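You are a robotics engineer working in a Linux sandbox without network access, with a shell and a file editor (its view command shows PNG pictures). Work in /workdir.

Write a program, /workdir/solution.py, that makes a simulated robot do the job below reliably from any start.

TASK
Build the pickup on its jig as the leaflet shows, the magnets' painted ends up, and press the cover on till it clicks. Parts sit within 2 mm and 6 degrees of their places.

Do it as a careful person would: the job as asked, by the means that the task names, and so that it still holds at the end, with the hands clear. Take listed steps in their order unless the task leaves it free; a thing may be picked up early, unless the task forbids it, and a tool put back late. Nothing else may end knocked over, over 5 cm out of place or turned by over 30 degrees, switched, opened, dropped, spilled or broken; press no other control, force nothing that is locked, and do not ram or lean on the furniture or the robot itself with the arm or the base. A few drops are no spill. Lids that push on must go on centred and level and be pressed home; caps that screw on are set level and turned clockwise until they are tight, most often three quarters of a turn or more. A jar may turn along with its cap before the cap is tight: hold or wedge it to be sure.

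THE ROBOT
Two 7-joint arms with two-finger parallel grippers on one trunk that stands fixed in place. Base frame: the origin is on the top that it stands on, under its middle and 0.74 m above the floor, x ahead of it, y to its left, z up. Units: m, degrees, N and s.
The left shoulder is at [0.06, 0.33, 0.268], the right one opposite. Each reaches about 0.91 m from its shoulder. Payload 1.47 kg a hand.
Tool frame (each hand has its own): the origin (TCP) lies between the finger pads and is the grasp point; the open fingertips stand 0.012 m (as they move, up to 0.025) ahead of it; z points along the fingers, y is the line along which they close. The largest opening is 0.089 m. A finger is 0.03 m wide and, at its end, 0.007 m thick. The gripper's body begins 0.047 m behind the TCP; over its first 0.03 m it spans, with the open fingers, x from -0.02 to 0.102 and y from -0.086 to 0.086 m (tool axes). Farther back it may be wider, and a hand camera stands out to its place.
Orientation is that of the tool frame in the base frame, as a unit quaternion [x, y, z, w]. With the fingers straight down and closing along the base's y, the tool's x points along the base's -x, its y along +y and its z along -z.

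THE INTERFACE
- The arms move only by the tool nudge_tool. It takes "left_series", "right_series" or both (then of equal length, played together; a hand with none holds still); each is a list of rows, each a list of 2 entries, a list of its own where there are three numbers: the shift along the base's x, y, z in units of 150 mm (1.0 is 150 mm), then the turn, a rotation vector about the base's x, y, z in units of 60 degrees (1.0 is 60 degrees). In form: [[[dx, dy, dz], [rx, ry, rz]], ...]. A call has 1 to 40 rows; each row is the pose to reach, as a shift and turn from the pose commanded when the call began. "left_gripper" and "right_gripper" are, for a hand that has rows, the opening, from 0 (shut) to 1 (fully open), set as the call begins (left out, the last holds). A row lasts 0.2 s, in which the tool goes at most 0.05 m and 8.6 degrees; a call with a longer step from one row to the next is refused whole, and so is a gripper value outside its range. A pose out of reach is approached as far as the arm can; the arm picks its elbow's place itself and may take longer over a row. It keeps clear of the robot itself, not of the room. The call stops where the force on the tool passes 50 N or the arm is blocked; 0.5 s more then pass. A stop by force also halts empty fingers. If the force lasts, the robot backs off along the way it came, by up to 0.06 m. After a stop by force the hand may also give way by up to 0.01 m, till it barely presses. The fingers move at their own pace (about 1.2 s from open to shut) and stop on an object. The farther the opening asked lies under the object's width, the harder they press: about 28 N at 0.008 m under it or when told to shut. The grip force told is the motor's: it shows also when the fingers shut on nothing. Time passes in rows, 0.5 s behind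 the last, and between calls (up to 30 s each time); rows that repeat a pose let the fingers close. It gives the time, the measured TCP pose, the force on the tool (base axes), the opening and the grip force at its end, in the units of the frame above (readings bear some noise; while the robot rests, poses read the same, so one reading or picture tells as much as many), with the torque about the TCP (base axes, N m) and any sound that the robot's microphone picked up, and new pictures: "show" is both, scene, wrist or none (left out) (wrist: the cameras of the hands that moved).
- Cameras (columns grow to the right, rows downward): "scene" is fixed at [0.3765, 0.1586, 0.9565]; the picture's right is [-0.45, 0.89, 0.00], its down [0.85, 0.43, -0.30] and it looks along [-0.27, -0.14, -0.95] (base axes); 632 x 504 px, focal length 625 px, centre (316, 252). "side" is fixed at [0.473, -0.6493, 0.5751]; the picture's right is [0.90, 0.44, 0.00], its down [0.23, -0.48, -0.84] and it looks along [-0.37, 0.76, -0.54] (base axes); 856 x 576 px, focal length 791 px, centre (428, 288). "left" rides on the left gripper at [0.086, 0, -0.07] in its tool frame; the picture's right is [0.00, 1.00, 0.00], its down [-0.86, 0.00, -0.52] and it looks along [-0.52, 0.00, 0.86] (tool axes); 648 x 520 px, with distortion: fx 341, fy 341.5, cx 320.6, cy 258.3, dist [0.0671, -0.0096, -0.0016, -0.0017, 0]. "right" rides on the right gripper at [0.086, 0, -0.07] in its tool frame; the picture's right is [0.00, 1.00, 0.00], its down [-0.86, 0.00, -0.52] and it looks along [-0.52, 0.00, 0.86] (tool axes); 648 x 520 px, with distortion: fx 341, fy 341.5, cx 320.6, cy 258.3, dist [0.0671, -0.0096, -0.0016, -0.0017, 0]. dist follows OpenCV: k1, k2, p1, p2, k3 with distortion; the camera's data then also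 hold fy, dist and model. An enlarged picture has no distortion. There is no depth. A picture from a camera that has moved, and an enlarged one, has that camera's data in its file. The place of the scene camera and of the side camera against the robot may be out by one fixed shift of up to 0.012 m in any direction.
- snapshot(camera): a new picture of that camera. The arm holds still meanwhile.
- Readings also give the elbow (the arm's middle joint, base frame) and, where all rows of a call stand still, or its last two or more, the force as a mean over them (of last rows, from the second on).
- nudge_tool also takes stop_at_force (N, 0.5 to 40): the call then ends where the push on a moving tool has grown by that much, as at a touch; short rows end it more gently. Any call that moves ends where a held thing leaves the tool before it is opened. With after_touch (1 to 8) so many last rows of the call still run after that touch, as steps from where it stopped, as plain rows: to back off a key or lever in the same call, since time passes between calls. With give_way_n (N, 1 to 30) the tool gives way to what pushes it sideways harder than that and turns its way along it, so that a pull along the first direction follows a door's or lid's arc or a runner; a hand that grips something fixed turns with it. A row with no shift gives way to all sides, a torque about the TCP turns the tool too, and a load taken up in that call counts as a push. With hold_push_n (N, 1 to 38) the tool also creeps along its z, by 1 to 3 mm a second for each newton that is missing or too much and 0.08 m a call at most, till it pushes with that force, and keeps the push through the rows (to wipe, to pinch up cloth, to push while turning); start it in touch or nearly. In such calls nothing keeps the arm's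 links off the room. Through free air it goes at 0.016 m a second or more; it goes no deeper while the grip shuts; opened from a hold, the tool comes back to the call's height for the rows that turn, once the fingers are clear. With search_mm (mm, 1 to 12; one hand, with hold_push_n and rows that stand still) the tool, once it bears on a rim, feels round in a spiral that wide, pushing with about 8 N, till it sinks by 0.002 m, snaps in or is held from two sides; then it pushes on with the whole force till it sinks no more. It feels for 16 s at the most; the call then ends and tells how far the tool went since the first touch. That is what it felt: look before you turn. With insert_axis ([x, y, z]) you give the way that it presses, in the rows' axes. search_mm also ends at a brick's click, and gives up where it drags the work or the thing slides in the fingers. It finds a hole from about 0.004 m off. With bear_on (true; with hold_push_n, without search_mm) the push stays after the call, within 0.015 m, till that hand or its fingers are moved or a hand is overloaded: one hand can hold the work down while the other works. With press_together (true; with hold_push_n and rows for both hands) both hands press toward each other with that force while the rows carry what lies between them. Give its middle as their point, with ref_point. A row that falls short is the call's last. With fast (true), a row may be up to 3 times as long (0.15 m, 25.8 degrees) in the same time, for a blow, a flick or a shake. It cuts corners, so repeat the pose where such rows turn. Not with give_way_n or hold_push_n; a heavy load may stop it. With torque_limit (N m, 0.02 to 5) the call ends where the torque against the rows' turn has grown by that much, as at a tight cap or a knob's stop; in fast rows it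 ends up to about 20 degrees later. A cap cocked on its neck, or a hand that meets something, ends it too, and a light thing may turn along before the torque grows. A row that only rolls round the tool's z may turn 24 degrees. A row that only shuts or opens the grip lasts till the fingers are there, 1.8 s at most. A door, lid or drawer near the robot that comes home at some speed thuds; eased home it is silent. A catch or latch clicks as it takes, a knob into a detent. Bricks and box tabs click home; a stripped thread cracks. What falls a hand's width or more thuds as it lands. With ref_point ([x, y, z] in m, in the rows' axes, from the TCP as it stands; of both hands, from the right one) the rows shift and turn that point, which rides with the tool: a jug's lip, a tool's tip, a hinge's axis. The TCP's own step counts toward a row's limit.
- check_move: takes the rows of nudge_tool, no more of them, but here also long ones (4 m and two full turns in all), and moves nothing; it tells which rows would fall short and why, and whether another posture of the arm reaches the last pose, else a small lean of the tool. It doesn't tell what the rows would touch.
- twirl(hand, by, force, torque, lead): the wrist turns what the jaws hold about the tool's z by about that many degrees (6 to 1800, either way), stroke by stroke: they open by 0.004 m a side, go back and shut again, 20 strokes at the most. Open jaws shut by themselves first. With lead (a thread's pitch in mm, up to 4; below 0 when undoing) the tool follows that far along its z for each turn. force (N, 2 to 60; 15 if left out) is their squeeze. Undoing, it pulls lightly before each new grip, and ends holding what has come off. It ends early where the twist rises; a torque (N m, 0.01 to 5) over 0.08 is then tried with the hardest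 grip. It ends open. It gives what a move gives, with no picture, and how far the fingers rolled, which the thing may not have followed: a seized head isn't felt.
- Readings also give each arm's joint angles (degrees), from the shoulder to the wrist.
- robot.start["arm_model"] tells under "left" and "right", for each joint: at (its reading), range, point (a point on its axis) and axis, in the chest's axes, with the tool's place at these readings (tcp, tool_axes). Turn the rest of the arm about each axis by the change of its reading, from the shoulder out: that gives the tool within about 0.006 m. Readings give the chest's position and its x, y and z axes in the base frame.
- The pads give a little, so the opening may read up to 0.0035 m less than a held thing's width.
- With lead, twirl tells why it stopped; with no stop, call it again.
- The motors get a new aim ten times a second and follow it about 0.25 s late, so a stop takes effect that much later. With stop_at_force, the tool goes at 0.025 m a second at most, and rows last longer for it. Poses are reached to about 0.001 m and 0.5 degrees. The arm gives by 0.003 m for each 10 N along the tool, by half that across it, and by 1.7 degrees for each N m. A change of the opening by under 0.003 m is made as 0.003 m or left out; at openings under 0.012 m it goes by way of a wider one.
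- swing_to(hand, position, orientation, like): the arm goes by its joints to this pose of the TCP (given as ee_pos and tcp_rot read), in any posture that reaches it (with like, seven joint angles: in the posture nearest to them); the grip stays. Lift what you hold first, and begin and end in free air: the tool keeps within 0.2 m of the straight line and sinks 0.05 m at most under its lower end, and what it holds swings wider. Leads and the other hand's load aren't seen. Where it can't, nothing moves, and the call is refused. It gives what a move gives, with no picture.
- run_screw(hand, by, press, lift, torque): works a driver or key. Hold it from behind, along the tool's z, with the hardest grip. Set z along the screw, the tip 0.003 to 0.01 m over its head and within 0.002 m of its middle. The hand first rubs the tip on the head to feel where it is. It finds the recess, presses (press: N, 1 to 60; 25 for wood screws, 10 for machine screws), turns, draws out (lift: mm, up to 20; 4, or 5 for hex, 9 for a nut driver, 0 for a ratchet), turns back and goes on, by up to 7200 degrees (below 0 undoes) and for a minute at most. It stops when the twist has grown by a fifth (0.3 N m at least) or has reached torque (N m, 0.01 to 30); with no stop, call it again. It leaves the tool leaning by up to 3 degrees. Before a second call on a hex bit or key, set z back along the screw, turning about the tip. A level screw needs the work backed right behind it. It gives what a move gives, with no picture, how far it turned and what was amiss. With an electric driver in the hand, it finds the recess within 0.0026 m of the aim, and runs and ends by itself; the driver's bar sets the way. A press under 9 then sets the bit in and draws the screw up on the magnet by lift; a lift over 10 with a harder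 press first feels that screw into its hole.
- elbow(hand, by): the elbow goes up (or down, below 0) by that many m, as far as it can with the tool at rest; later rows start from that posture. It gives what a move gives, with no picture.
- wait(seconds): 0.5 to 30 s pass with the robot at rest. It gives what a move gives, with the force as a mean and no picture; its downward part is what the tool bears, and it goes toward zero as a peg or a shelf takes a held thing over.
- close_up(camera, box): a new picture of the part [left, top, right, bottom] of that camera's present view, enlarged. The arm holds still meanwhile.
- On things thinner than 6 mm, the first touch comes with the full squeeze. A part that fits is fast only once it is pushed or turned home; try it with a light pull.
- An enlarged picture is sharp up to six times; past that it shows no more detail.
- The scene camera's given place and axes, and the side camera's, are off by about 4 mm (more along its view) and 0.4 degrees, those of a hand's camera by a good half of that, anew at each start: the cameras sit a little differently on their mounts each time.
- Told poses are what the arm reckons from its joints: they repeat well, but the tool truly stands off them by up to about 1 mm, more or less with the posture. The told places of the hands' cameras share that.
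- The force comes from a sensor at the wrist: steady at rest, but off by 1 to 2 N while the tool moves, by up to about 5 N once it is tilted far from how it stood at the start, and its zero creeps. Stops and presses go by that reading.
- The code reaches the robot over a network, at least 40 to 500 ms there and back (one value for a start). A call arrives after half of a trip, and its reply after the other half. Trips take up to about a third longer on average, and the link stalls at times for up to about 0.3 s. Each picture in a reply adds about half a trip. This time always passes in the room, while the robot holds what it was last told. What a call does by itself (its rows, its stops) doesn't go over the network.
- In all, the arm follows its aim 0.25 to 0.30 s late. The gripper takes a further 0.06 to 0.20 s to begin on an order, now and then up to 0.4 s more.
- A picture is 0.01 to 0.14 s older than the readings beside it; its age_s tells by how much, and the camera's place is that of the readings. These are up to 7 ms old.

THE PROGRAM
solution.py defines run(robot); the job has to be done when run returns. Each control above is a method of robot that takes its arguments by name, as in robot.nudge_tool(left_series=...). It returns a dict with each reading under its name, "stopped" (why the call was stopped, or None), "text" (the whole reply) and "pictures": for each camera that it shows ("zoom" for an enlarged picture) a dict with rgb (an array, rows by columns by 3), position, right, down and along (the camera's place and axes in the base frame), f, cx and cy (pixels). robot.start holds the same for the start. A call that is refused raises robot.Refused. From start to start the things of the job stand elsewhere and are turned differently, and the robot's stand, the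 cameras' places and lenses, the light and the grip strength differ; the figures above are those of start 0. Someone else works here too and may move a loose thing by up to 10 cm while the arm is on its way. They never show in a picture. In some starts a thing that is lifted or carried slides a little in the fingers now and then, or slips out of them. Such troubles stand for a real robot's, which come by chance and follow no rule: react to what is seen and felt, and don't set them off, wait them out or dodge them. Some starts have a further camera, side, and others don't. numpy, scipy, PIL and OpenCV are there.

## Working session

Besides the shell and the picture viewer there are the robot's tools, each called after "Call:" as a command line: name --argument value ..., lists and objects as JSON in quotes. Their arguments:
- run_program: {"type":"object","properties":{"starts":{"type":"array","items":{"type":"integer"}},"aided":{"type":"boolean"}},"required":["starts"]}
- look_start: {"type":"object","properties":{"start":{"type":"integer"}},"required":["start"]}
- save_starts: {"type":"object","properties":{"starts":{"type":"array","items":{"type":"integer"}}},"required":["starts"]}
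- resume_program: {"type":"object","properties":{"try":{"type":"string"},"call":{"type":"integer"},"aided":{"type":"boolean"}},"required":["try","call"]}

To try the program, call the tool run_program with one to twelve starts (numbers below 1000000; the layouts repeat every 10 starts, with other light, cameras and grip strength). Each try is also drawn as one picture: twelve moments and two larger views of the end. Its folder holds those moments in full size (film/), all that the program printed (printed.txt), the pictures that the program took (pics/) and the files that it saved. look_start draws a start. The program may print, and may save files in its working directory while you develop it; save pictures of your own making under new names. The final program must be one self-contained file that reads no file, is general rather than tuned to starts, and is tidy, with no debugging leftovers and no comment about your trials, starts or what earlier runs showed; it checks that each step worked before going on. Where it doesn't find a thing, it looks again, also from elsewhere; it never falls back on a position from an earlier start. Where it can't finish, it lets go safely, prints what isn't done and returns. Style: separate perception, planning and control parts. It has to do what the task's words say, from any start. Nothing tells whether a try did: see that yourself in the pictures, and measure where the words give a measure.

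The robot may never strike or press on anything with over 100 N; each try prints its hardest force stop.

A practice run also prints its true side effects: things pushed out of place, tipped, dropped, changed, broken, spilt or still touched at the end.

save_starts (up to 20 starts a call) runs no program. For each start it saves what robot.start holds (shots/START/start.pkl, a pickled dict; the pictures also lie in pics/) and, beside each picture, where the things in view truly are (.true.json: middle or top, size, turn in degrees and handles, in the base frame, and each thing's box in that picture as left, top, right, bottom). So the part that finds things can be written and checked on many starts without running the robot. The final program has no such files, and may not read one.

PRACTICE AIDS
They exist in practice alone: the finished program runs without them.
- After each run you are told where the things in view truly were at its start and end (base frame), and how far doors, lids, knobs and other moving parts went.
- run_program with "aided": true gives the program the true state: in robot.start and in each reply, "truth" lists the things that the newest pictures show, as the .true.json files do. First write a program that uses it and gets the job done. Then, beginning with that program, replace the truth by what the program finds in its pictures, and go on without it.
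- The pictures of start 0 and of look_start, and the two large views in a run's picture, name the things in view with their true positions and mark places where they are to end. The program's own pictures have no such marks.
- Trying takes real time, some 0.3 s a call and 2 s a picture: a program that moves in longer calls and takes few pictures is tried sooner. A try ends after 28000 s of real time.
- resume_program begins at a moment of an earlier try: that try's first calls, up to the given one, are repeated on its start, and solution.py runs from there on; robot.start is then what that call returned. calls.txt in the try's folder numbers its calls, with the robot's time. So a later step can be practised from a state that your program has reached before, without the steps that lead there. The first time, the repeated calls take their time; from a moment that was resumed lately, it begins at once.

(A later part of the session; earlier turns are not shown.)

```bash
cd /workdir; wc -l src/*.py; cat mk.sh; cat src/g_job.py
```

```text
   174 src/a_geometry.py
   310 src/b_models.py
   181 src/c_see.py
   172 src/c_see2.py
   166 src/c_see3.py
   139 src/d_arm.py
   354 src/e_plan.py
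   165 src/f_control.py
   458 src/g_job.py
  2119 total
cd /workdir; cat src/*.py dev_tail.py | sed "s/DROPRATE/${1:-0}/" > solution.py; python3 -m pyflakes solution.py 2>/dev/null | head; python3 -c "import ast;ast.parse(open('solution.py').read())"


# ======================================================================================
# The job
# ======================================================================================

@dataclass
class Hold:
    """A part in a hand."""
    pick: Option
    grip: np.ndarray  # the part's pose in the tool frame
    failures: int = 0


class Job:
    STATIONS = [(180, y, 480) for y in (-260, 0, 260, -500, 500)] + [(-100, y, 480) for y in (-150, 150)]
    STATIONS += [(x, y, 330) for x in (100, 280) for y in (-330, -110, 110, 330)]
    ATTEMPTS = 10

    def __init__(self, robot):
        self.hands, self.planner, self.bench = Hands(robot), Planner(robot.start), Bench()
        self.eyes = Eyes(self.hands)
        self.behind = UNSEEN_ROWS
        self.hold = None
        self.astray = False  # whether a part has got away since the table was looked over
        self.rack_slid = False
        self.setting = None  # where a hand went to set the present part in, as long as it may be there

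    def run(self):
        try:
            for hand in HANDS:
                tool = self.hands.tool(hand)
                self.hands.move(hand, raised(tool, max(380 - tool[2, 3], 0)))
            for step in STEPS:
                self.build(step)
        except (Trouble, Impasse) as trouble:
            print(f"Stopped: {trouble}. Not done: {', '.join(step.name for step in STEPS if step not in self.bench.built)}.")
        for tidy in [self.set_aside] + [lambda hand=hand: self.park(hand) for hand in HANDS]:
            try:
                tidy()
            except Trouble as trouble:
                print(f"While clearing away: {trouble}")

    def build(self, step):
        """Takes a step's part, sets it in and sees it home, going on from wherever a trouble leaves things."""
        clicks = self.hands.clicks
        for _ in range(self.ATTEMPTS):
            try:
                if self.hold and self.hold.failures >= 2:
                    self.set_aside()
                if not self.hold and not self.setting:
                    self.pick(step)
                if self.hold:
                    self.place(step)
                self.see_home(step, clicks)
            except Trouble as trouble:
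                print(f"{step.name}: {trouble}")
                if self.hold and self.still_holds():
                    self.hold.failures += 1
                elif self.hold:
                    self.hold, self.astray = None, True
            else:
                self.bench.built.append(step)
                self.planner.shunned, self.setting = [], None
                return
        raise Impasse(f"gave up on the {step.name}")

    # ---------------------------------------------------------------------- getting about

    def room(self, *without):
        return self.bench.solids(*without) + self.behind + OUT_OF_BOUNDS

    def ranked(self, options, *without):
        return self.planner.ranked(options, self.hands.postures(), self.room(*without))

    def rise(self, hand):
        hover = self.planner.hovering(self.hands.aims[hand], self.hands.opening(hand))
        if hover[2, 3] > self.hands.aims[hand][2, 3] + 3:
            self.hands.move(hand, hover)

    def swing_round(self, hand, goal):
        """Takes an arm to a posture, by another way if the robot refuses one."""
        hands = self.hands
        self.rise(hand)
        for berth in (1.0, 1.0, 1.6, 0.5, 2.4, 1.0, 1.6, 0.5):
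            route = self.planner.route(hand, hands.posture(hand), goal, hands.opening(hand), self.room(),
                                       hands.posture(other_hand(hand)), berth)
            if route and all(self.swing(hand, posture) for posture in route):
                return
            if self.planner.refusals_near(hand, goal[None])[0] > 1:
                break
        raise Trouble(f"no clear way for the {hand} arm")

    def swing(self, hand, posture):
        """One leg of a route; tells whether the arm came to the posture."""
        try:
            self.hands.swing(hand, self.planner.arms[hand].tool(posture), posture)
        except Refusal:
            self.planner.refused[hand].append((self.hands.posture(hand) + posture) / 2)
            return False
        arrived = np.abs(self.hands.posture(hand) - posture).max() < 20
        self.planner.refused[hand] += [] if arrived else [posture]
        return arrived

    def park(self, hand):
        if np.abs(self.hands.posture(hand) - PARKED).max() > 20:
            self.swing_round(hand, PARKED)

    def is_at(self, option):
        """Whether a short straight move takes the hand to an option's pose."""
        posture, way = self.hands.posture(option.hand), gap(self.hands.tool(option.hand), option.hover)
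        return np.abs(posture - option.posture).max() < 25 and np.linalg.norm(way[:2]) < 25 and np.linalg.norm(way[3:]) < 20

    def go_above(self, option):
        self.park(other_hand(option.hand))
        if not self.is_at(option):
            self.swing_round(option.hand, option.posture)
        if not (self.hold and self.hold.pick.hand == option.hand):
            self.eyes.true_up(option.hand)

    def hover(self, option, opening=None):
        self.go_above(option)
        self.rise(option.hand)
        self.hands.move(option.hand, option.hover, opening)

    # ---------------------------------------------------------------------- looking

    def look_down_at(self, x, y, length, width, distance=480):
        centre = np.array([x, y, 0.0])
        for option in self.ranked(viewpoints(centre, distance, (0, 180), self.eyes.mounts)):
            self.go_above(option)
            return self.eyes.view(option.hand, centre + np.c_[rectangle(length, width), np.zeros(4)])
        return None

    def survey(self, *shapes):
        """Looks over the table; farther afield, and then from nearer by, as long as one of some shapes is missing."""
        bench, views = self.bench, []
        for count, (x, y, distance) in enumerate(self.STATIONS):
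            views += filter(None, [self.look_down_at(x, y, 0.77 * distance, 0.96 * distance, distance)])
            if count < 2:
                continue
            for view in views:
                bench.search(FIXTURES, view)
            if bench.all(JIG) and self.behind is UNSEEN_ROWS:
                self.look_behind_jig()
            for view in views:
                bench.search(PARTS, view)
            while views:
                bench.review(views.pop())
            if bench.knows(*shapes):
                self.astray = False
                return
        raise Impasse(f"the {next(shape.name for shape in shapes if not bench.knows(shape))} is nowhere to be seen")

    def look_behind_jig(self):
        jig = self.bench.one(JIG).pose
        view = self.look_down_at(*carried(jig, (0, 220, 0))[:2], 260, 600)
        leaflet = view and find_leaflet(view, jig)
        if leaflet and leaflet.support > 0.45:
            self.bench.swap([], [leaflet])
        self.behind = back_row(self.bench.one(JIG), self.bench.one(LEAFLET))

    # ---------------------------------------------------------------------- picking

    def placings(self, step, hand, grasp, grip):
        seat, way_out = raised(self.bench.seated(step).pose, step.caught), UP * (self.bench.clear_lift(step) - step.caught)
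        return [Option(hand, seat @ flat(0, 0, 0, turn) @ inverse(grip), 0.0, grasp.jaws, way_out) for turn in step.shape.turns]

    def takings(self, thing):
        return self.ranked([Option(hand, tool, g.cost, g.jaws, thing.way_out, thing, g)
                            for tool, g in thing.grasps() for hand in HANDS], thing)

    def plan_pick(self, step, things):
        """The cheapest way of taking one of some things and setting it in; failing that, of taking one at all."""
        best, by_joints, worth_while = None, {}, np.inf
        for option in itertools.islice(heapq.merge(*map(self.takings, things), key=lambda option: option.cost), 150):
            if option.cost > worth_while:
                break
            key, grip = (option.hand, option.grasp), inverse(option.grasp.tool)
            placings = self.placings(step, *key, grip)
            if key not in by_joints:
                by_joints[key] = next(self.ranked(placings, option.thing), None)
            cost = by_joints[key].cost + SWING_COST if by_joints[key] else DETOUR_COST
            if by_joints[key] and option.cost + by_joints[key].cost < worth_while:
                load, room = load_spheres(step.shape, grip, option.grasp.width), self.room(option.thing)
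                low = self.planner.carrying(option.close, option.posture, placings, load, room, min(cost, worth_while - option.cost + 15))
                cost, worth_while = low.cost if low else cost, worth_while - 2
            if not best or option.cost + cost < best.cost:
                best = replace(option, cost=option.cost + cost)
                worth_while = min(worth_while, best.cost - 15)
        return best

    def follow_up(self, option, thing):
        """The same option for its thing as newly seen, if that still serves."""
        if thing.lies != option.thing.lies:
            return None
        tool = min((tool for tool, g in thing.grasps() if g is option.grasp),
                   key=lambda tool: np.linalg.norm(gap(tool, option.tool)[3:]))
        again = replace(option, tool=tool, thing=thing, way_out=thing.way_out)
        return self.planner.confirmed(again, self.room(thing)) if self.is_at(again) else None

    def look_closer(self, things):
        for thing in things:
            for option in itertools.islice(self.ranked(viewpoints(thing.middle, 230, range(0, 360, 30), self.eyes.mounts)), 1):
                self.go_above(option)
                self.bench.review(self.eyes.view_round(option.hand, thing.middle, 100))

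    def close_in(self, option):
        """Brings a hand close over a thing, looking ever more closely; gives the option anew, or None if it is off."""
        bench, eyes = self.bench, self.eyes
        self.hover(option, option.jaws[1])
        wide = eyes.view_round(option.hand, option.thing.middle, 100)
        bench.review(wide)
        thing = bench.nearest(option.thing.shape, option.thing.middle, 20)
        option = thing and self.follow_up(option, thing)
        if not option:
            return None
        self.hands.move(option.hand, option.hover)
        self.hands.move(option.hand, option.close)
        measured = bench.measure(thing, [eyes.view_round(option.hand, thing.middle, 52), wide])
        bench.swap([thing], [measured] if measured else [])
        return measured and self.follow_up(option, measured)

    def make_room(self, step):
        """Slides the rack, once, a little away from a part that is hard to take beside it; tells whether it did."""
        rack, shift = self.bench.room_for(step, TRUNK + ARM_FEET)
        option = rack and not self.rack_slid and next(self.takings(rack), None)
        option = option and self.close_in(option)
        if not option:
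            return False
        self.seize(option)
        self.rack_slid = self.astray = True
        try:
            self.hands.feel_towards(option.hand, shifted(self.hands.aims[option.hand], shift), 6)
        finally:
            self.bench.swap([], [replace(option.thing, pose=self.hands.tool(option.hand) @ self.hold.grip)])
            self.let_go()
        return True

    def approach(self, step):
        """Chooses how to take a step's part and brings the hand close over it."""
        bench, shape = self.bench, step.shape
        for _ in range(5):
            if self.astray or not bench.knows(JIG, shape):
                self.survey(JIG, shape)
            option = self.plan_pick(step, bench.candidates(step))
            if not option or option.cost > AWKWARD_COST:
                self.look_closer(bench.candidates(step))
                option = self.plan_pick(step, bench.candidates(step)) or self.plan_pick(step, bench.all(shape))
            if (not option or option.cost > AWKWARD_COST) and self.make_room(step):
                continue
            if not option:
                self.astray = True
                raise Trouble("there is no way of taking it")
            self.planner.shunned.append(option)
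            if option := self.close_in(option):
                return option
            self.planner.shunned.pop()
        raise Trouble("it could not be made out well enough to take it")

    def pick(self, step):
        option = self.approach(step)
        self.seize(option)
        self.hands.move(option.hand, option.close, step=8.0)

    def seize(self, option):
        """Brings the open fingers down round a thing and closes them."""
        hands, hand = self.hands, option.hand
        aim = hands.line_up(hand, option.tool, [0.85 * option.way_out])
        hands.feel_towards(hand, raised(aim, -option.grasp.sink), 4)
        if gap(option.tool, hands.tool(hand))[:3] @ unit(option.way_out) > 2:
            raise Trouble("the fingers met something on their way down")
        self.hold = Hold(option, inverse(option.grasp.tool))
        hands.set_opening(hand, 0)
        if not self.still_holds():
            width = hands.opening(hand)
            self.let_go()
            raise Trouble(f"the fingers closed to {width:.1f} mm")
        self.hold.grip[[0, 2], 3] += carried(inverse(hands.tool(hand)), option.tool[:3, 3])[[0, 2]]
        self.bench.swap([option.thing], [])

    def still_holds(self):
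        width = self.hold.pick.grasp.width
        return abs(self.hands.opening(self.hold.pick.hand) - width) < max(1.2, 0.03 * width)

    def let_go(self):
        """Opens the fingers and draws them out upwards."""
        pick, self.hold = self.hold.pick, None
        self.hands.set_opening(pick.hand, pick.jaws[1])
        tool = self.hands.aims[pick.hand]
        self.hands.move(pick.hand, shifted(tool, self.planner.slanted(tool, UP * 24, pick.jaws[1])), step=10.0)

    def carry(self, options):
        """Takes the held part over the best of some places, straight and low if the arm can; gives that option."""
        hands, pick = self.hands, self.hold.pick
        load = load_spheres(pick.thing.shape, self.hold.grip, pick.grasp.width)
        for _ in range(5):
            low = self.planner.carrying(hands.aims[pick.hand], hands.posture(pick.hand), options, load, self.room())
            if not low:
                break
            if hands.can_follow(pick.hand, low.way + [raised(low.tool, -4)]):
                hands.glide(pick.hand, low.way)
                return replace(low, hover=self.planner.hovering(low.close, low.jaws[1]), posture=hands.posture(pick.hand))
            options = [option for option in options if option.tool is not low.tool]
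        for option in self.ranked(options):
            self.hover(option)
            return option
        return None

    def set_aside(self):
        """Sets a held part down, if it can where it is easier to take."""
        if not self.hold:
            return
        pick, grip = self.hold.pick, self.hold.grip
        options = [Option(pick.hand, raised(pose, 1) @ inverse(grip), cost, pick.jaws, UP * 22, Thing(pick.thing.shape, pose))
                   for pose, cost in self.planner.resting_places(pick.thing, self.room())]
        option = self.carry(options)
        if not option:
            self.hover(option := pick)
        self.hands.feel_towards(pick.hand, raised(self.hands.line_up(pick.hand, option.tool, [option.way_out]), -5), 4)
        self.bench.swap([], [option.thing])
        self.setting = None
        self.let_go()

    # ---------------------------------------------------------------------- placing

    def view_assembly(self, hand, step, surely=True):
        """Looks at the assembly; gives the view and the jig's pose in it."""
        bench = self.bench
        part = Thing(step.shape, self.hands.tool(hand) @ self.hold.grip) if self.hold else bench.seated(step)
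        base = bench.seated(STEPS[1]) if step.shape in MAGNETS and surely else bench.one(JIG)
        view = self.eyes.view(hand, np.vstack([base.corners, part.corners]))
        pose = bench.sight_assembly(view, self.hold and part, surely)
        if pose is None:
            raise Trouble("the jig is not where it was")
        return view, pose

    def seating(self, step, seat):
        """The tool pose that puts the held part on a seat with the least turn."""
        tool = self.hands.tool(self.hold.pick.hand)
        return min((seat @ flat(0, 0, 0, turn) @ inverse(self.hold.grip) for turn in step.shape.turns),
                   key=lambda pose: np.linalg.norm(gap(tool, pose)[3:]))

    def sight_held(self, step):
        """Measures the assembly and the held part in one picture; gives the tool pose that seats the part."""
        hand = self.hold.pick.hand
        (view, jig_pose), tool = self.view_assembly(hand, step), self.hands.tool(hand)
        held = find_held(step.shape, tool, self.hold.grip, view)
        if held.support < 0.4 or not self.still_holds():
            raise Trouble("it can't be made out between the fingers")
        self.hold.grip = inverse(tool) @ held.pose
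        seat = jig_pose @ step.seat
        if step.shape in MAGNETS:
            seat = slid(seat, carried(seat, UP * step.mouth), view.eye, step.seat[2, 3] + step.mouth)
        return self.seating(step, seat)

    def aim(self, step):
        """Holds the part just over the assembly till the pictures agree on where it has to go."""
        goal = self.seating(step, self.bench.seated(step).pose)
        for _ in range(3):
            self.hands.move(self.hold.pick.hand, raised(goal, self.bench.clear_lift(step)))
            goal, before = self.sight_held(step), goal
            way = gap(before, goal)
            if np.linalg.norm(way[:3]) < 2.5 and np.linalg.norm(way[3:]) < 2:
                break
        return goal

    def place(self, step):
        hand = self.hold.pick.hand
        if not self.bench.knows(JIG):
            self.survey(JIG)
        option = self.carry(self.placings(step, hand, self.hold.pick.grasp, self.hold.grip))
        if not option:
            self.set_aside()
            raise Trouble("it had to be set down for another grasp")
        self.planner.shunned.append(option)
        self.setting = option
        self.view_assembly(hand, step, surely=False)
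        for search in (False, True, True):
            lift = self.insert(step, self.aim(step), search)
            if not self.still_holds():
                raise Trouble("it left the fingers")
            if lift < step.caught + 1:
                self.planner.shunned.pop()
                return self.let_go()
            self.hands.move(hand, raised(self.hands.aims[hand], 6))
        raise Trouble(f"it stays {lift:.1f} mm above its seat")

    def insert(self, step, goal, search):
        """Lowers the held part on to its pins or into its hole by touch; gives the lift at which it stays."""
        hands, hand = self.hands, self.hold.pick.hand
        aim = hands.line_up(hand, goal, [UP * (step.mouth + 6), UP * (step.mouth + 4)], self.hold.grip)
        hands.feel_towards(hand, raised(aim, step.aim), 8 if step.shape is COVER else 4)
        lift = gap(goal, hands.tool(hand))[2]
        if lift < step.caught + 1:
            return lift
        if search or lift < step.mouth - 2:
            hands.feel_for_hole(hand, 6, 3)
            if step.shape in MAGNETS:
                return gap(goal, hands.tool(hand))[2]
            way = gap(self.sight_held(step), hands.tool(hand))
            return way[2] if np.linalg.norm(way[:2]) < 4 and np.linalg.norm(way[3:]) < 4 else step.mouth
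        if step.shape in MAGNETS:
            # It stands on the bobbin's top, which tells how far it sticks out of the fingers.
            tool = hands.tool(hand)
            pose, eye = tool @ self.hold.grip, (tool @ self.eyes.mounts[hand])[:3, 3]
            self.hold.grip = inverse(tool) @ slid(pose, pose[:3, 3], eye, pose[2, 3] + step.mouth - lift)
        return lift

    def views_of_seat(self, step):
        """Yields views of a step's seat: from where the hand let go, from higher up, and from other sides."""
        if self.is_at(self.setting):
            yield self.view_assembly(self.setting.hand, step)
            self.hover(self.setting, 40)
            yield self.view_assembly(self.setting.hand, step, surely=False)
        for yaws in (range(0, 180, 30), range(180, 360, 30)):
            for option in itertools.islice(self.ranked(viewpoints(self.bench.seated(step).middle, 200, yaws, self.eyes.mounts)), 1):
                self.hover(option, 40)
                yield self.view_assembly(option.hand, step, surely=False)

    def see_home(self, step, clicks):
        """Sees that a part that was let go sits in its place, and presses on it where that is needed."""
        if not self.bench.knows(JIG):
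            self.survey(JIG)
        lifts = (self.bench.lift_of(step, *sighting) for sighting in self.views_of_seat(step))
        lift = next((lift for lift in lifts if lift is not None and -2.5 < lift < step.caught + 2), np.inf)
        if step.shape is COVER and np.isfinite(lift):
            lift = self.press(step, (26, 32, 38), lambda: self.hands.clicks > clicks)
        elif 2.5 < lift < np.inf:
            lift = self.press(step, (6,))
        if abs(lift) > 2.5:
            self.setting, self.astray = None, True
            raise Trouble("it is not in its place")

    def press(self, step, forces, done=lambda: False):
        """Presses a part down with the fingertips, ever harder till it is done; gives the lift at which it stays."""
        hands, seat = self.hands, raised(self.bench.seated(step).pose, 1)
        option = next(self.ranked([Option(hand, seat @ touch.tool, touch.cost, (touch.width, touch.width), UP * 22)
                                   for touch in touches(step.shape) for hand in HANDS]), None)
        if not option:
            raise Impasse(f"no hand can press on the {step.name}")
        hand = option.hand
        self.planner.shunned.append(option)
        self.go_above(option)
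        hands.move(hand, option.close, option.jaws[0])
        aim = hands.line_up(hand, option.tool, [UP * 20, UP * 18])
        for force in forces:
            hands.feel_towards(hand, raised(aim, -8 - force / 2), force)
            lift = gap(option.tool, hands.tool(hand))[2] + 1
            hands.move(hand, raised(aim, lift + 4), step=10.0)
            if done():
                break
        hands.move(hand, raised(aim, 24), step=10.0)
        return lift


def run(robot):
    Job(robot).run()
```

```bash
cd /workdir; cat src/a_geometry.py src/b_models.py
```

```text
"""Builds a single-coil pickup on its jig: base plate, bobbin, six pole magnets, cover.

Lengths are in millimetres and angles in degrees; poses are 4 x 4 matrices in the base frame.
The parts of this file: geometry, models of the things, perception, planning, control, the job.
"""
import heapq
import itertools
from dataclasses import dataclass, field, replace
from functools import cache

import cv2
import numpy as np
from scipy.spatial.transform import Rotation

HANDS = ("left", "right")
UP = np.array([0.0, 0.0, 1.0])


class Trouble(Exception):
    """A step did not work out; the job may look again and try once more."""


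class Impasse(Exception):
    """The job cannot go on."""


class Refusal(Trouble):
    """The robot would not make a move, and has not moved."""


# ======================================================================================
# Geometry
# ======================================================================================

def unit(v):
    v = np.asarray(v, float)
    return v / np.maximum(np.linalg.norm(v, axis=-1, keepdims=True), 1e-12)


def spin(axis, degrees):
    """Rotation matrices about the x, y or z axis, for one angle or an array of them."""
    a = np.radians(degrees)
    k = "xyz".index(axis)
    i, j = (k + 1) % 3, (k + 2) % 3
    R = np.zeros(np.shape(a) + (3, 3))
    R[..., k, k] = 1.0
    R[..., i, i] = R[..., j, j] = np.cos(a)
    R[..., j, i] = np.sin(a)
    R[..., i, j] = -np.sin(a)
    return R


def rigid(position=(0, 0, 0), R=None):
    T = np.eye(4)
    T[:3, 3] = position
    if R is not None:
        T[:3, :3] = R
    return T


def flat(x, y, z, yaw):
    return rigid((x, y, z), spin("z", yaw))


def inverse(T):
    return rigid(-T[:3, :3].T @ T[:3, 3], T[:3, :3].T)


def carried(T, points):
    return np.asarray(points, float) @ T[:3, :3].T + T[:3, 3]


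def shifted(T, shift):
    return rigid(T[:3, 3] + shift, T[:3, :3])


def raised(T, height):
    return shifted(T, UP * height)


def twist(v):
    """The pose for six numbers: a shift and a rotation vector."""
    return rigid(v[:3], Rotation.from_rotvec(v[3:], degrees=True).as_matrix())


def untwist(T):
    return np.r_[T[:3, 3], Rotation.from_matrix(T[:3, :3]).as_rotvec(degrees=True)]


def gap(A, B):
    """Shift and rotation vector, in base axes, that take pose A to pose B."""
    return np.r_[B[:3, 3] - A[:3, 3], untwist(rigid(R=B[:3, :3] @ A[:3, :3].T))[3:]]


def angle_between(a, b):
    return float(np.degrees(np.arccos(np.clip(unit(a) @ unit(b), -1, 1))))


def heading(v):
    return float(np.degrees(np.arctan2(v[1], v[0])))


def level_direction(degrees):
    return spin("z", degrees)[:, 0]


def wrapped(degrees):
    return (degrees + 180.0) % 360.0 - 180.0


def axes_from(z, x_hint):
    """Rotation with that z axis and its x axis as near to the hint as can be."""
    z = unit(z)
    y = unit(np.cross(z, x_hint))
    return np.column_stack([np.cross(y, z), y, z])


def fingers_down(yaw, lean=0.0):
    """Tool rotation with the camera towards yaw; a positive lean takes the wrist that way too."""
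    return axes_from(-UP, level_direction(yaw)) @ spin("y", -lean)


def rectangle(length, width, x=0.0, y=0.0):
    return np.array([[-1, -1], [1, -1], [1, 1], [-1, 1]]) * [length / 2, width / 2] + [x, y]


def circle(radius, x=0.0, y=0.0, corners=16):
    return radius * spin("z", np.arange(corners) * 360 / corners)[:, :2, 0] + [x, y]


def rounded(length, width, radius):
    """Outline of a rectangle with round corners."""
    arcs = [centre + radius * spin("z", start + np.linspace(4, 86, 5))[:, :2, 0]
            for centre, start in zip(rectangle(length - 2 * radius, width - 2 * radius), (180, 270, 0, 90))]
    return np.vstack(arcs)


def wall_normals(outline):
    sides = np.roll(outline, -1, 0) - outline
    return unit(sides[:, ::-1] * [1, -1])


class Solid:
    """A convex prism: an anticlockwise outline, from one height to another in a frame of its own."""

    def __init__(self, outline, low, high, pose=np.eye(4)):
        self.outline, self.low, self.high, self.pose = outline, low, high, pose
        self.normals = wall_normals(outline)
        self.offsets = (self.normals * outline).sum(1)

    @property
    def top(self):
        return self.pose[2, 3] + self.high

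    @property
    def corners(self):
        return carried(self.pose, [(x, y, z) for x, y in self.outline for z in (self.low, self.high)])

    def placed(self, T):
        return Solid(self.outline, self.low, self.high, T @ self.pose)

    def distance(self, points):
        p = carried(inverse(self.pose), points)
        aside = (p[..., :2] @ self.normals.T - self.offsets).max(-1)
        above = np.maximum(p[..., 2] - self.high, self.low - p[..., 2])
        return np.hypot(np.maximum(aside, 0), np.maximum(above, 0)) + np.minimum(np.maximum(aside, above), 0)

    def hides(self, points, eye, grown=-0.3):
        """Which points have this solid between themselves and the eye."""
        planes = np.vstack([np.c_[self.normals, np.zeros(len(self.normals))], UP, -UP]) @ self.pose[:3, :3].T
        room = np.r_[self.offsets, self.high, -self.low] + grown - (points - self.pose[:3, 3]) @ planes.T
        rate = (eye - points) @ planes.T
        crossing = room / np.where(np.abs(rate) < 1e-9, 1e-9, rate)
        return np.where(rate < 0, crossing, 0).max(-1) < np.where(rate >= 0, crossing, 1).min(-1)


# ======================================================================================
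# Models: what the things look like and how they can be held
# ======================================================================================

# Directions in log-colour space in which a thing differs from what lies round it.
ANY, BRIGHT, DARK = np.zeros(3), unit([1, 1, 1]), unit([-1, -1, -1])
BLUE, RED, WOOD = unit([-1, 0, 1]), unit([1, -1, 0]), unit([1, 0, -1])
COPPER = np.array([RED, BRIGHT])  # either, as it may catch the light


def edge_samples(points, tangents, left_faces, right_faces, tone):
    """Rows of (point, tangent, normals of the two faces that meet there, tone, other tone).

    A sample shows where just one of its faces looks at the camera.
    """
    return np.stack(np.broadcast_arrays(points, tangents, left_faces, right_faces, *np.broadcast_to(tone, (2, 3))), 1)


def rim(outline, z, tone, spacing, kind="top"):
    """Samples round an outline: the skyline of a 'top', the near side of a 'foot', or 'all' of it."""
    sides = np.roll(outline, -1, 0) - outline
    lengths = np.linalg.norm(sides, axis=1)
    ends, count = np.cumsum(lengths), int(lengths.sum() / spacing)
    way = (np.arange(count) + 0.5) * ends[-1] / count
    i = np.searchsorted(ends, way)
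    points = outline[i] + sides[i] * (1 - (ends[i] - way) / lengths[i])[:, None]
    tangents = np.c_[unit(sides[i]), np.zeros(count)]
    wall = np.cross(tangents, UP)
    faces = {"top": (UP, wall), "foot": (wall, -UP), "all": (UP, -UP)}[kind]
    return edge_samples(np.c_[points, np.full(count, z)], tangents, *faces, tone)


def flanks(outline, heights, tone):
    """Samples on the upright edges of a prism."""
    walls = np.c_[wall_normals(outline), np.zeros(len(outline))]
    return np.vstack([edge_samples(np.c_[outline, np.full(len(outline), z)], UP, np.roll(walls, 1, 0), walls, tone)
                      for z in heights])


def hole(radius, x, z, tone, spacing=1.2, kind="top"):
    return rim(circle(radius, x, corners=32)[::-1], z, tone, spacing, kind)


def moved_edges(edges, T):
    moved = edges.copy()
    moved[:, :4] = edges[:, :4] @ T[:3, :3].T
    moved[:, 0] += T[:3, 3]
    return moved


def tip_reach(opening):
    """How far the fingertips stand ahead of the TCP."""
    return np.sqrt(55.0 ** 2 - (opening / 2 - 9) ** 2) - 30


@dataclass(eq=False)
class Grasp:
    tool: np.ndarray  # the tool's pose in the thing's frame
    width: float  # between the fingers
    cost: float
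    sink: float = 0.0  # how much deeper the fingertips may go, to touch what the thing lies on

    @property
    def jaws(self):
        """The openings of the fingers while they hold the thing and while they go round it."""
        return self.width, self.width + (7 if self.width < 10 else 10)


def grasp(point, width, R, offset=0.0, inset=0.0, cost=0.0, sink=0.0):
    """The grasp that brings a point of the thing to a spot of the pads, offset from their middle, inset from their end."""
    return Grasp(rigid(point - R @ [offset, 0, tip_reach(width) - inset], R), width, cost, sink)


def leaning_cost(lean):
    return (0.8 if lean > 0 else 0.4) * abs(lean) + 0.08 * max(abs(lean) - 30, 0) ** 2


def bar_grasps(width, y, levels, aside):
    """Grasps across a long part, at its middle or some way aside, with the fingertips at one of the levels."""
    return [grasp(np.array([x, y, level]), width, fingers_down(facing, lean), 9 * np.sign(lean),
                  cost=8 * rank + 1.5 * leaning_cost(lean) + 16 * (x != 0))
            for rank, level in enumerate(levels) for x in (0, -aside, aside)
            for facing in (0, 180) for lean in (0, -12, 12, -24, 24, -36, -45)]


def end_grasps(length, level):
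    """Grasps on a long part from end to end."""
    return [grasp(UP * level, length, fingers_down(facing, lean), 9 * np.sign(lean), cost=60 + 1.5 * leaning_cost(lean))
            for facing in (90, -90) for lean in (0, -12, 12, -24, 24, -36)]


def pin_grasps(width, top):
    """Grasps on the top of a standing pin."""
    upright = [(7, 0, offset, cost) for offset, cost in ((0, 0), (-8, 5), (8, 5), (-12, 14), (12, 14))]
    leaning = [(depth, lean, offset * np.sign(lean), cost + leaning_cost(lean)) for lean in (-15, 15, -27, 27, -40, -50)
               for depth, offset, cost in ((7, 11, 5), (7, 14, 22), (6, 3, 18), (4, 12, 45), (6, -5, 28), (5.5, -11, 40))]
    return [grasp(UP * (top - depth), width, fingers_down(0, lean), offset, cost=cost)
            for depth, lean, offset, cost in upright + leaning]


def lying_grasps(width, top):
    """Grasps on a pin that lies with its x axis down: across its top end, or end to end, which only serves to move it."""
    across = grasp(UP * (top - 3.5), width, fingers_down(0, -90), -11.5, 2.6, sink=5)
    return [across] + [grasp(UP * top / 2, top, fingers_down(0, -90) @ spin("z", turn + skew), offset, 2.6, 30 + abs(skew), 5)
                       for turn in (90, -90) for skew in (0, -10, 10, -20, 20) for offset in (0, -8, 8, -11, 11)]


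@dataclass(eq=False)
class Shape:
    """A kind of thing. Its frame has x along its length, z up and its origin in its foot."""
    name: str
    tone: np.ndarray
    level: float  # the height of its plainest edges
    solids: list
    edges: np.ndarray
    turns: tuple = (0,)  # turns about z that leave it looking the same
    grasps: list = field(default_factory=list)
    lying_grasps: list = field(default_factory=list)
    proof: float = 0.55  # the support that tells it from look-alikes

    @property
    def height(self):
        return max(solid.high for solid in self.solids)


@dataclass(eq=False)
class Thing:
    shape: Shape
    pose: np.ndarray
    support: float = 1.0  # the share of its edges in sight that the pictures bore out
    sight: float = 1.0  # the share of its edges that were in sight

    @property
    def merit(self):
        return self.support * np.sqrt(self.sight)

    @property
    def solids(self):
        return [solid.placed(self.pose) for solid in self.shape.solids]

    @property
    def middle(self):
        return carried(self.pose, UP * self.shape.height / 2)

    @property
    def cap(self):
        return carried(self.pose, UP * self.shape.level)

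    @property
    def tilt(self):
        return angle_between(self.pose[:3, 2], UP)

    @property
    def lies(self):
        return self.tilt > 45

    @property
    def corners(self):
        return np.vstack([solid.corners for solid in self.solids])

    @property
    def way_out(self):
        """The shift that takes fingers that are round it clear of it."""
        return 34 * UP if self.lies else 22 * self.pose[:3, 2]

    def grasps(self):
        """Yields (tool pose, grasp) for all ways of taking it."""
        if self.lies:
            yield from ((self.pose @ g.tool, g) for g in self.shape.lying_grasps)
        else:
            yield from ((self.pose @ flat(0, 0, 0, turn) @ g.tool, g) for g in self.shape.grasps for turn in self.shape.turns)


PIN_X, PIN_TOP, POLE_X, POLE_RADIUS = 39.0, 38.0, (np.arange(6) - 2.5) * 10.45, 3.1
PEDESTAL_TOP, PLATE_THICKNESS, BOBBIN_HEIGHT, COVER_SEAT = 27.4, 1.6, 15.0, 31.3
FLANGE = np.array([[20, -19], [44, -5], [44, 5], [36, 11], [-36, 11], [-44, 5], [-44, -5], [-20, -19]], float)


def jig_shape():
    base, pedestal = rectangle(130, 80), rectangle(87.6, 16.5, y=-1.5)
    solids = [Solid(base, 0, 17.8), Solid(pedestal, 17.8, PEDESTAL_TOP)]
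    edges = [rim(base, 17.6, BLUE, 4), rim(base, 0, BLUE, 4, "foot"), rim(rectangle(128.4, 79.6), 17.6, BRIGHT, 4, "foot"),
             rim(pedestal, PEDESTAL_TOP, ANY, 3), rim(pedestal, PEDESTAL_TOP - 0.2, BRIGHT, 3, "foot")]
    for s in (-1, 1):
        post, pin = circle(2, 17 * s, 14.6), circle(1.5, PIN_X * s)
        solids += [Solid(post, 17.8, 30.8), Solid(pin, PEDESTAL_TOP, PIN_TOP - 2)]
        edges += [rim(circle(1.55, 17 * s, 14.6), 30.6, WOOD, 0.6), flanks(post, np.linspace(21, 30, 8), WOOD),
                  flanks(pin, np.linspace(31, 35, 4), ANY)]
    return Shape("jig", BLUE, 17.6, solids, np.vstack(edges))


def plate_shape():
    top = PLATE_THICKNESS
    edges = [rim(FLANGE, top, COPPER, 1.5), rim(FLANGE, 0, COPPER, 1.5, "foot")]
    edges += [hole(1.9, PIN_X * s, top, COPPER, 0.8) for s in (-1, 1)]
    # Where it lies flat on something, only the corners of leaning fingers get hold of its edges.
    flush = [grasp(np.array([x, -4, 1.2]), 30.0, fingers_down(facing, lean), 15 * np.sign(lean), cost=50 + abs(x) + leaning_cost(lean), sink=5)
             for x in (0, -13, 13) for facing in (0, 180) for lean in (-18, 18, -32)]
    return Shape("base plate", COPPER, top, [Solid(FLANGE, 0, top)], np.vstack(edges),
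                 grasps=bar_grasps(30.0, -4, [-1.5], 7) + flush, proof=0.8)


def bobbin_shape():
    top = rounded(67, 16, 7.99)
    edges = [rim(FLANGE, 2, DARK, 1.5), rim(FLANGE, 0, DARK, 1.5, "foot"), rim(top, BOBBIN_HEIGHT, DARK, 2.5)]
    edges += [hole(3.3, x, BOBBIN_HEIGHT, BRIGHT, kind="all") for x in POLE_X]
    edges += [hole(1.9, PIN_X * s, 2, ANY, 0.8) for s in (-1, 1)]
    return Shape("bobbin", DARK, 2.0, [Solid(FLANGE, 0, 2), Solid(top, 2, BOBBIN_HEIGHT)], np.vstack(edges),
                 grasps=bar_grasps(16.0, 0, [7, 10], 14) + end_grasps(67.0, 10.5))


def cover_shape():
    body = rounded(71.5, 20, 8)
    ears = np.array([[42.5, -4], [44, -2.5], [44, 2.5], [42.5, 4], [35, 5], [-35, 5], [-42.5, 4], [-44, 2.5],
                     [-44, -2.5], [-42.5, -4], [-35, -5], [35, -5]], float)
    edges = [rim(body, 13.3, BRIGHT, 2), rim(body, 0, BRIGHT, 2.5, "foot"), rim(ears, 1.5, BRIGHT, 1.2)]
    edges += [hole(3.45, x, 14, BRIGHT, 0.8) for x in POLE_X] + [hole(1.9, PIN_X * s, 1.5, BRIGHT, 0.8) for s in (-1, 1)]
    return Shape("cover", BRIGHT, 14.0, [Solid(body, 0, 14), Solid(ears, 0, 1.5)], np.vstack(edges), (0, 180),
                 bar_grasps(19.7, 0, [6, 9.7], 14) + end_grasps(71.3, 8.5), proof=0.75)


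def magnet_shape(name, tone, length):
    body, cap = circle(POLE_RADIUS, corners=32), circle(POLE_RADIUS + 0.05, corners=32)
    edges = [rim(body, length - 0.45, tone, 0.6), rim(cap, length - 3.25, tone, 0.6, "foot"),
             flanks(cap, np.linspace(length - 3.0, length - 0.8, 5), tone),
             flanks(body, np.arange(1, length - 4, 1.0), ANY), rim(body, 0.2, ANY, 0.9, "foot")]
    return Shape(name, tone, length - 1.4, [Solid(circle(POLE_RADIUS, corners=12), 0, length)], np.vstack(edges),
                 tuple(range(0, 360, 15)), pin_grasps(6.3, length), lying_grasps(6.3, length))


def slab_shape(name, length, width, height, holes=(), grasps=()):
    outline = rounded(length, width, 4)
    edges = [rim(outline, height - 0.5, WOOD, 3), rim(outline, 0, WOOD, 3, "foot")]
    edges += [hole(3.6, x, height, BRIGHT, 2) for x in holes]
    return Shape(name, WOOD, height, [Solid(outline, 0, height)], np.vstack(edges), (0, 180), list(grasps))


JIG, PLATE, BOBBIN, COVER = jig_shape(), plate_shape(), bobbin_shape(), cover_shape()
RED_MAGNET, BLUE_MAGNET = magnet_shape("red magnet", RED, 22.0), magnet_shape("blue magnet", BLUE, 19.0)
MAGNETS = (RED_MAGNET, BLUE_MAGNET)
RACK_HOLES, RACK_FLOOR = (np.arange(6) - 2.5) * 24, 10.0
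RACK = slab_shape("rack", 160, 50, 17, RACK_HOLES, bar_grasps(50.0, 0, [7], 60))
BOARD = slab_shape("board", 120, 190, 9)


def touches(shape):
    """Ways of pressing on the middle of a part with the fingertips; on the cover they straddle the magnets."""
    opening = 10.0 if shape is COVER else 0.0
    turns, sides = (shape.turns, (0, -4, 4)) if shape in MAGNETS else ((0, 180), (0,))
    return [grasp(UP * shape.height + side * level_direction(turn + 90), opening, fingers_down(turn, lean), 15 * np.sign(lean),
                  cost=abs(side) + 30 * (lean != 0) + leaning_cost(lean))
            for turn in turns for side in sides for lean in (0, -12, 12, -24, 24, -36)]


def leaflet_shape():
    """The leaflet leans back, towards +y, from its foot line."""
    back = rigid(R=spin("x", 54))
    face = rectangle(420, 328, y=164)
    stand = Solid(np.array([[0, 0], [200, 0], [193, 265]], float), -212, 212, rigid(R=spin("z", 90) @ spin("x", 90)))
    edges = moved_edges(rim(face, 0, BRIGHT, 5, "all"), back)
    return Shape("leaflet", BRIGHT, 2.0, [stand], edges[edges[:, 0, 2] < 120])


LEAFLET = leaflet_shape()


def finger_shape(opening):
    """The two fingers in the tool frame, with the lines that bound them as the hand's camera sees them."""
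    w, tip = opening / 2, tip_reach(opening)
    lines = [((16, 7, -14), (16, 7, -4)), ((14.8, 6.4, -1.2), (14.8, 2.7, -1.2)), ((11, 0, -2.3), (-11, 0, -2.3)),
             ((-13.8, 0, -6), (-13.8, 0, -30)), ((8.5, 13.8, -28), (8.5, 13.8, -13)), ((7, 13.1, -10.8), (7, 9.5, -10.8))]
    solids, edges = [], []
    for s in (-1, 1):
        solids += [Solid(rectangle(31, 7, y=s * (w + 3.5)), tip - 46, tip),
                   Solid(rectangle(17, 7, y=s * (w + 10.5)), tip - 46, tip - 9),
                   Solid(rectangle(40, 40, y=s * (w + 24)), tip - 90, tip - 36)]
        for line in lines:
            start, end = ((np.array(line) + [0, w, tip]) * [1, s, 1])[::-s]
            edges.append(edge_samples(np.linspace(start, end, 12), unit(end - start), UP, -UP, DARK))
    return Shape("fingers", DARK, tip, solids, np.vstack(edges))


@dataclass(eq=False)
class Step:
    """A part and its seat in the jig's frame. Lifts are heights of the part above its seat."""
    name: str
    shape: Shape
    seat: np.ndarray
    mouth: float  # the lift at which it meets what it goes on or into
    caught: float  # under this lift it is surely on or in
    aim: float  # the lift down to which the hand takes it


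BOBBIN_SEAT = PEDESTAL_TOP + PLATE_THICKNESS
POLES = [(2, RED_MAGNET), (3, RED_MAGNET), (1, BLUE_MAGNET), (4, BLUE_MAGNET), (0, BLUE_MAGNET), (5, BLUE_MAGNET)]
STEPS = [Step("base plate", PLATE, flat(0, 0, PEDESTAL_TOP, 0), PIN_TOP - PEDESTAL_TOP, 7.0, -0.5),
         Step("bobbin", BOBBIN, flat(0, 0, BOBBIN_SEAT, 0), PIN_TOP - BOBBIN_SEAT, 4.0, -0.5),
         *[Step(f"{shape.name} in hole {i + 1}", shape, flat(POLE_X[i], 0, BOBBIN_SEAT, 0), BOBBIN_HEIGHT, 10.5, 7.0)
           for i, shape in POLES],
         Step("cover", COVER, flat(0, 0, COVER_SEAT, 0), BOBBIN_SEAT + RED_MAGNET.height - COVER_SEAT, 4.0, 0.0)]


@cache
def assembly_shape(count, unproven):
    """The jig with the parts of the first so many steps on it; so many more may be there and hide them."""
    solids = JIG.solids + [solid.placed(step.seat) for step in STEPS[:count + unproven] for solid in step.shape.solids]
    edges = [JIG.edges] + [moved_edges(step.shape.edges, step.seat) for step in STEPS[:count]]
    return replace(JIG, solids=solids, edges=np.vstack(edges))
```

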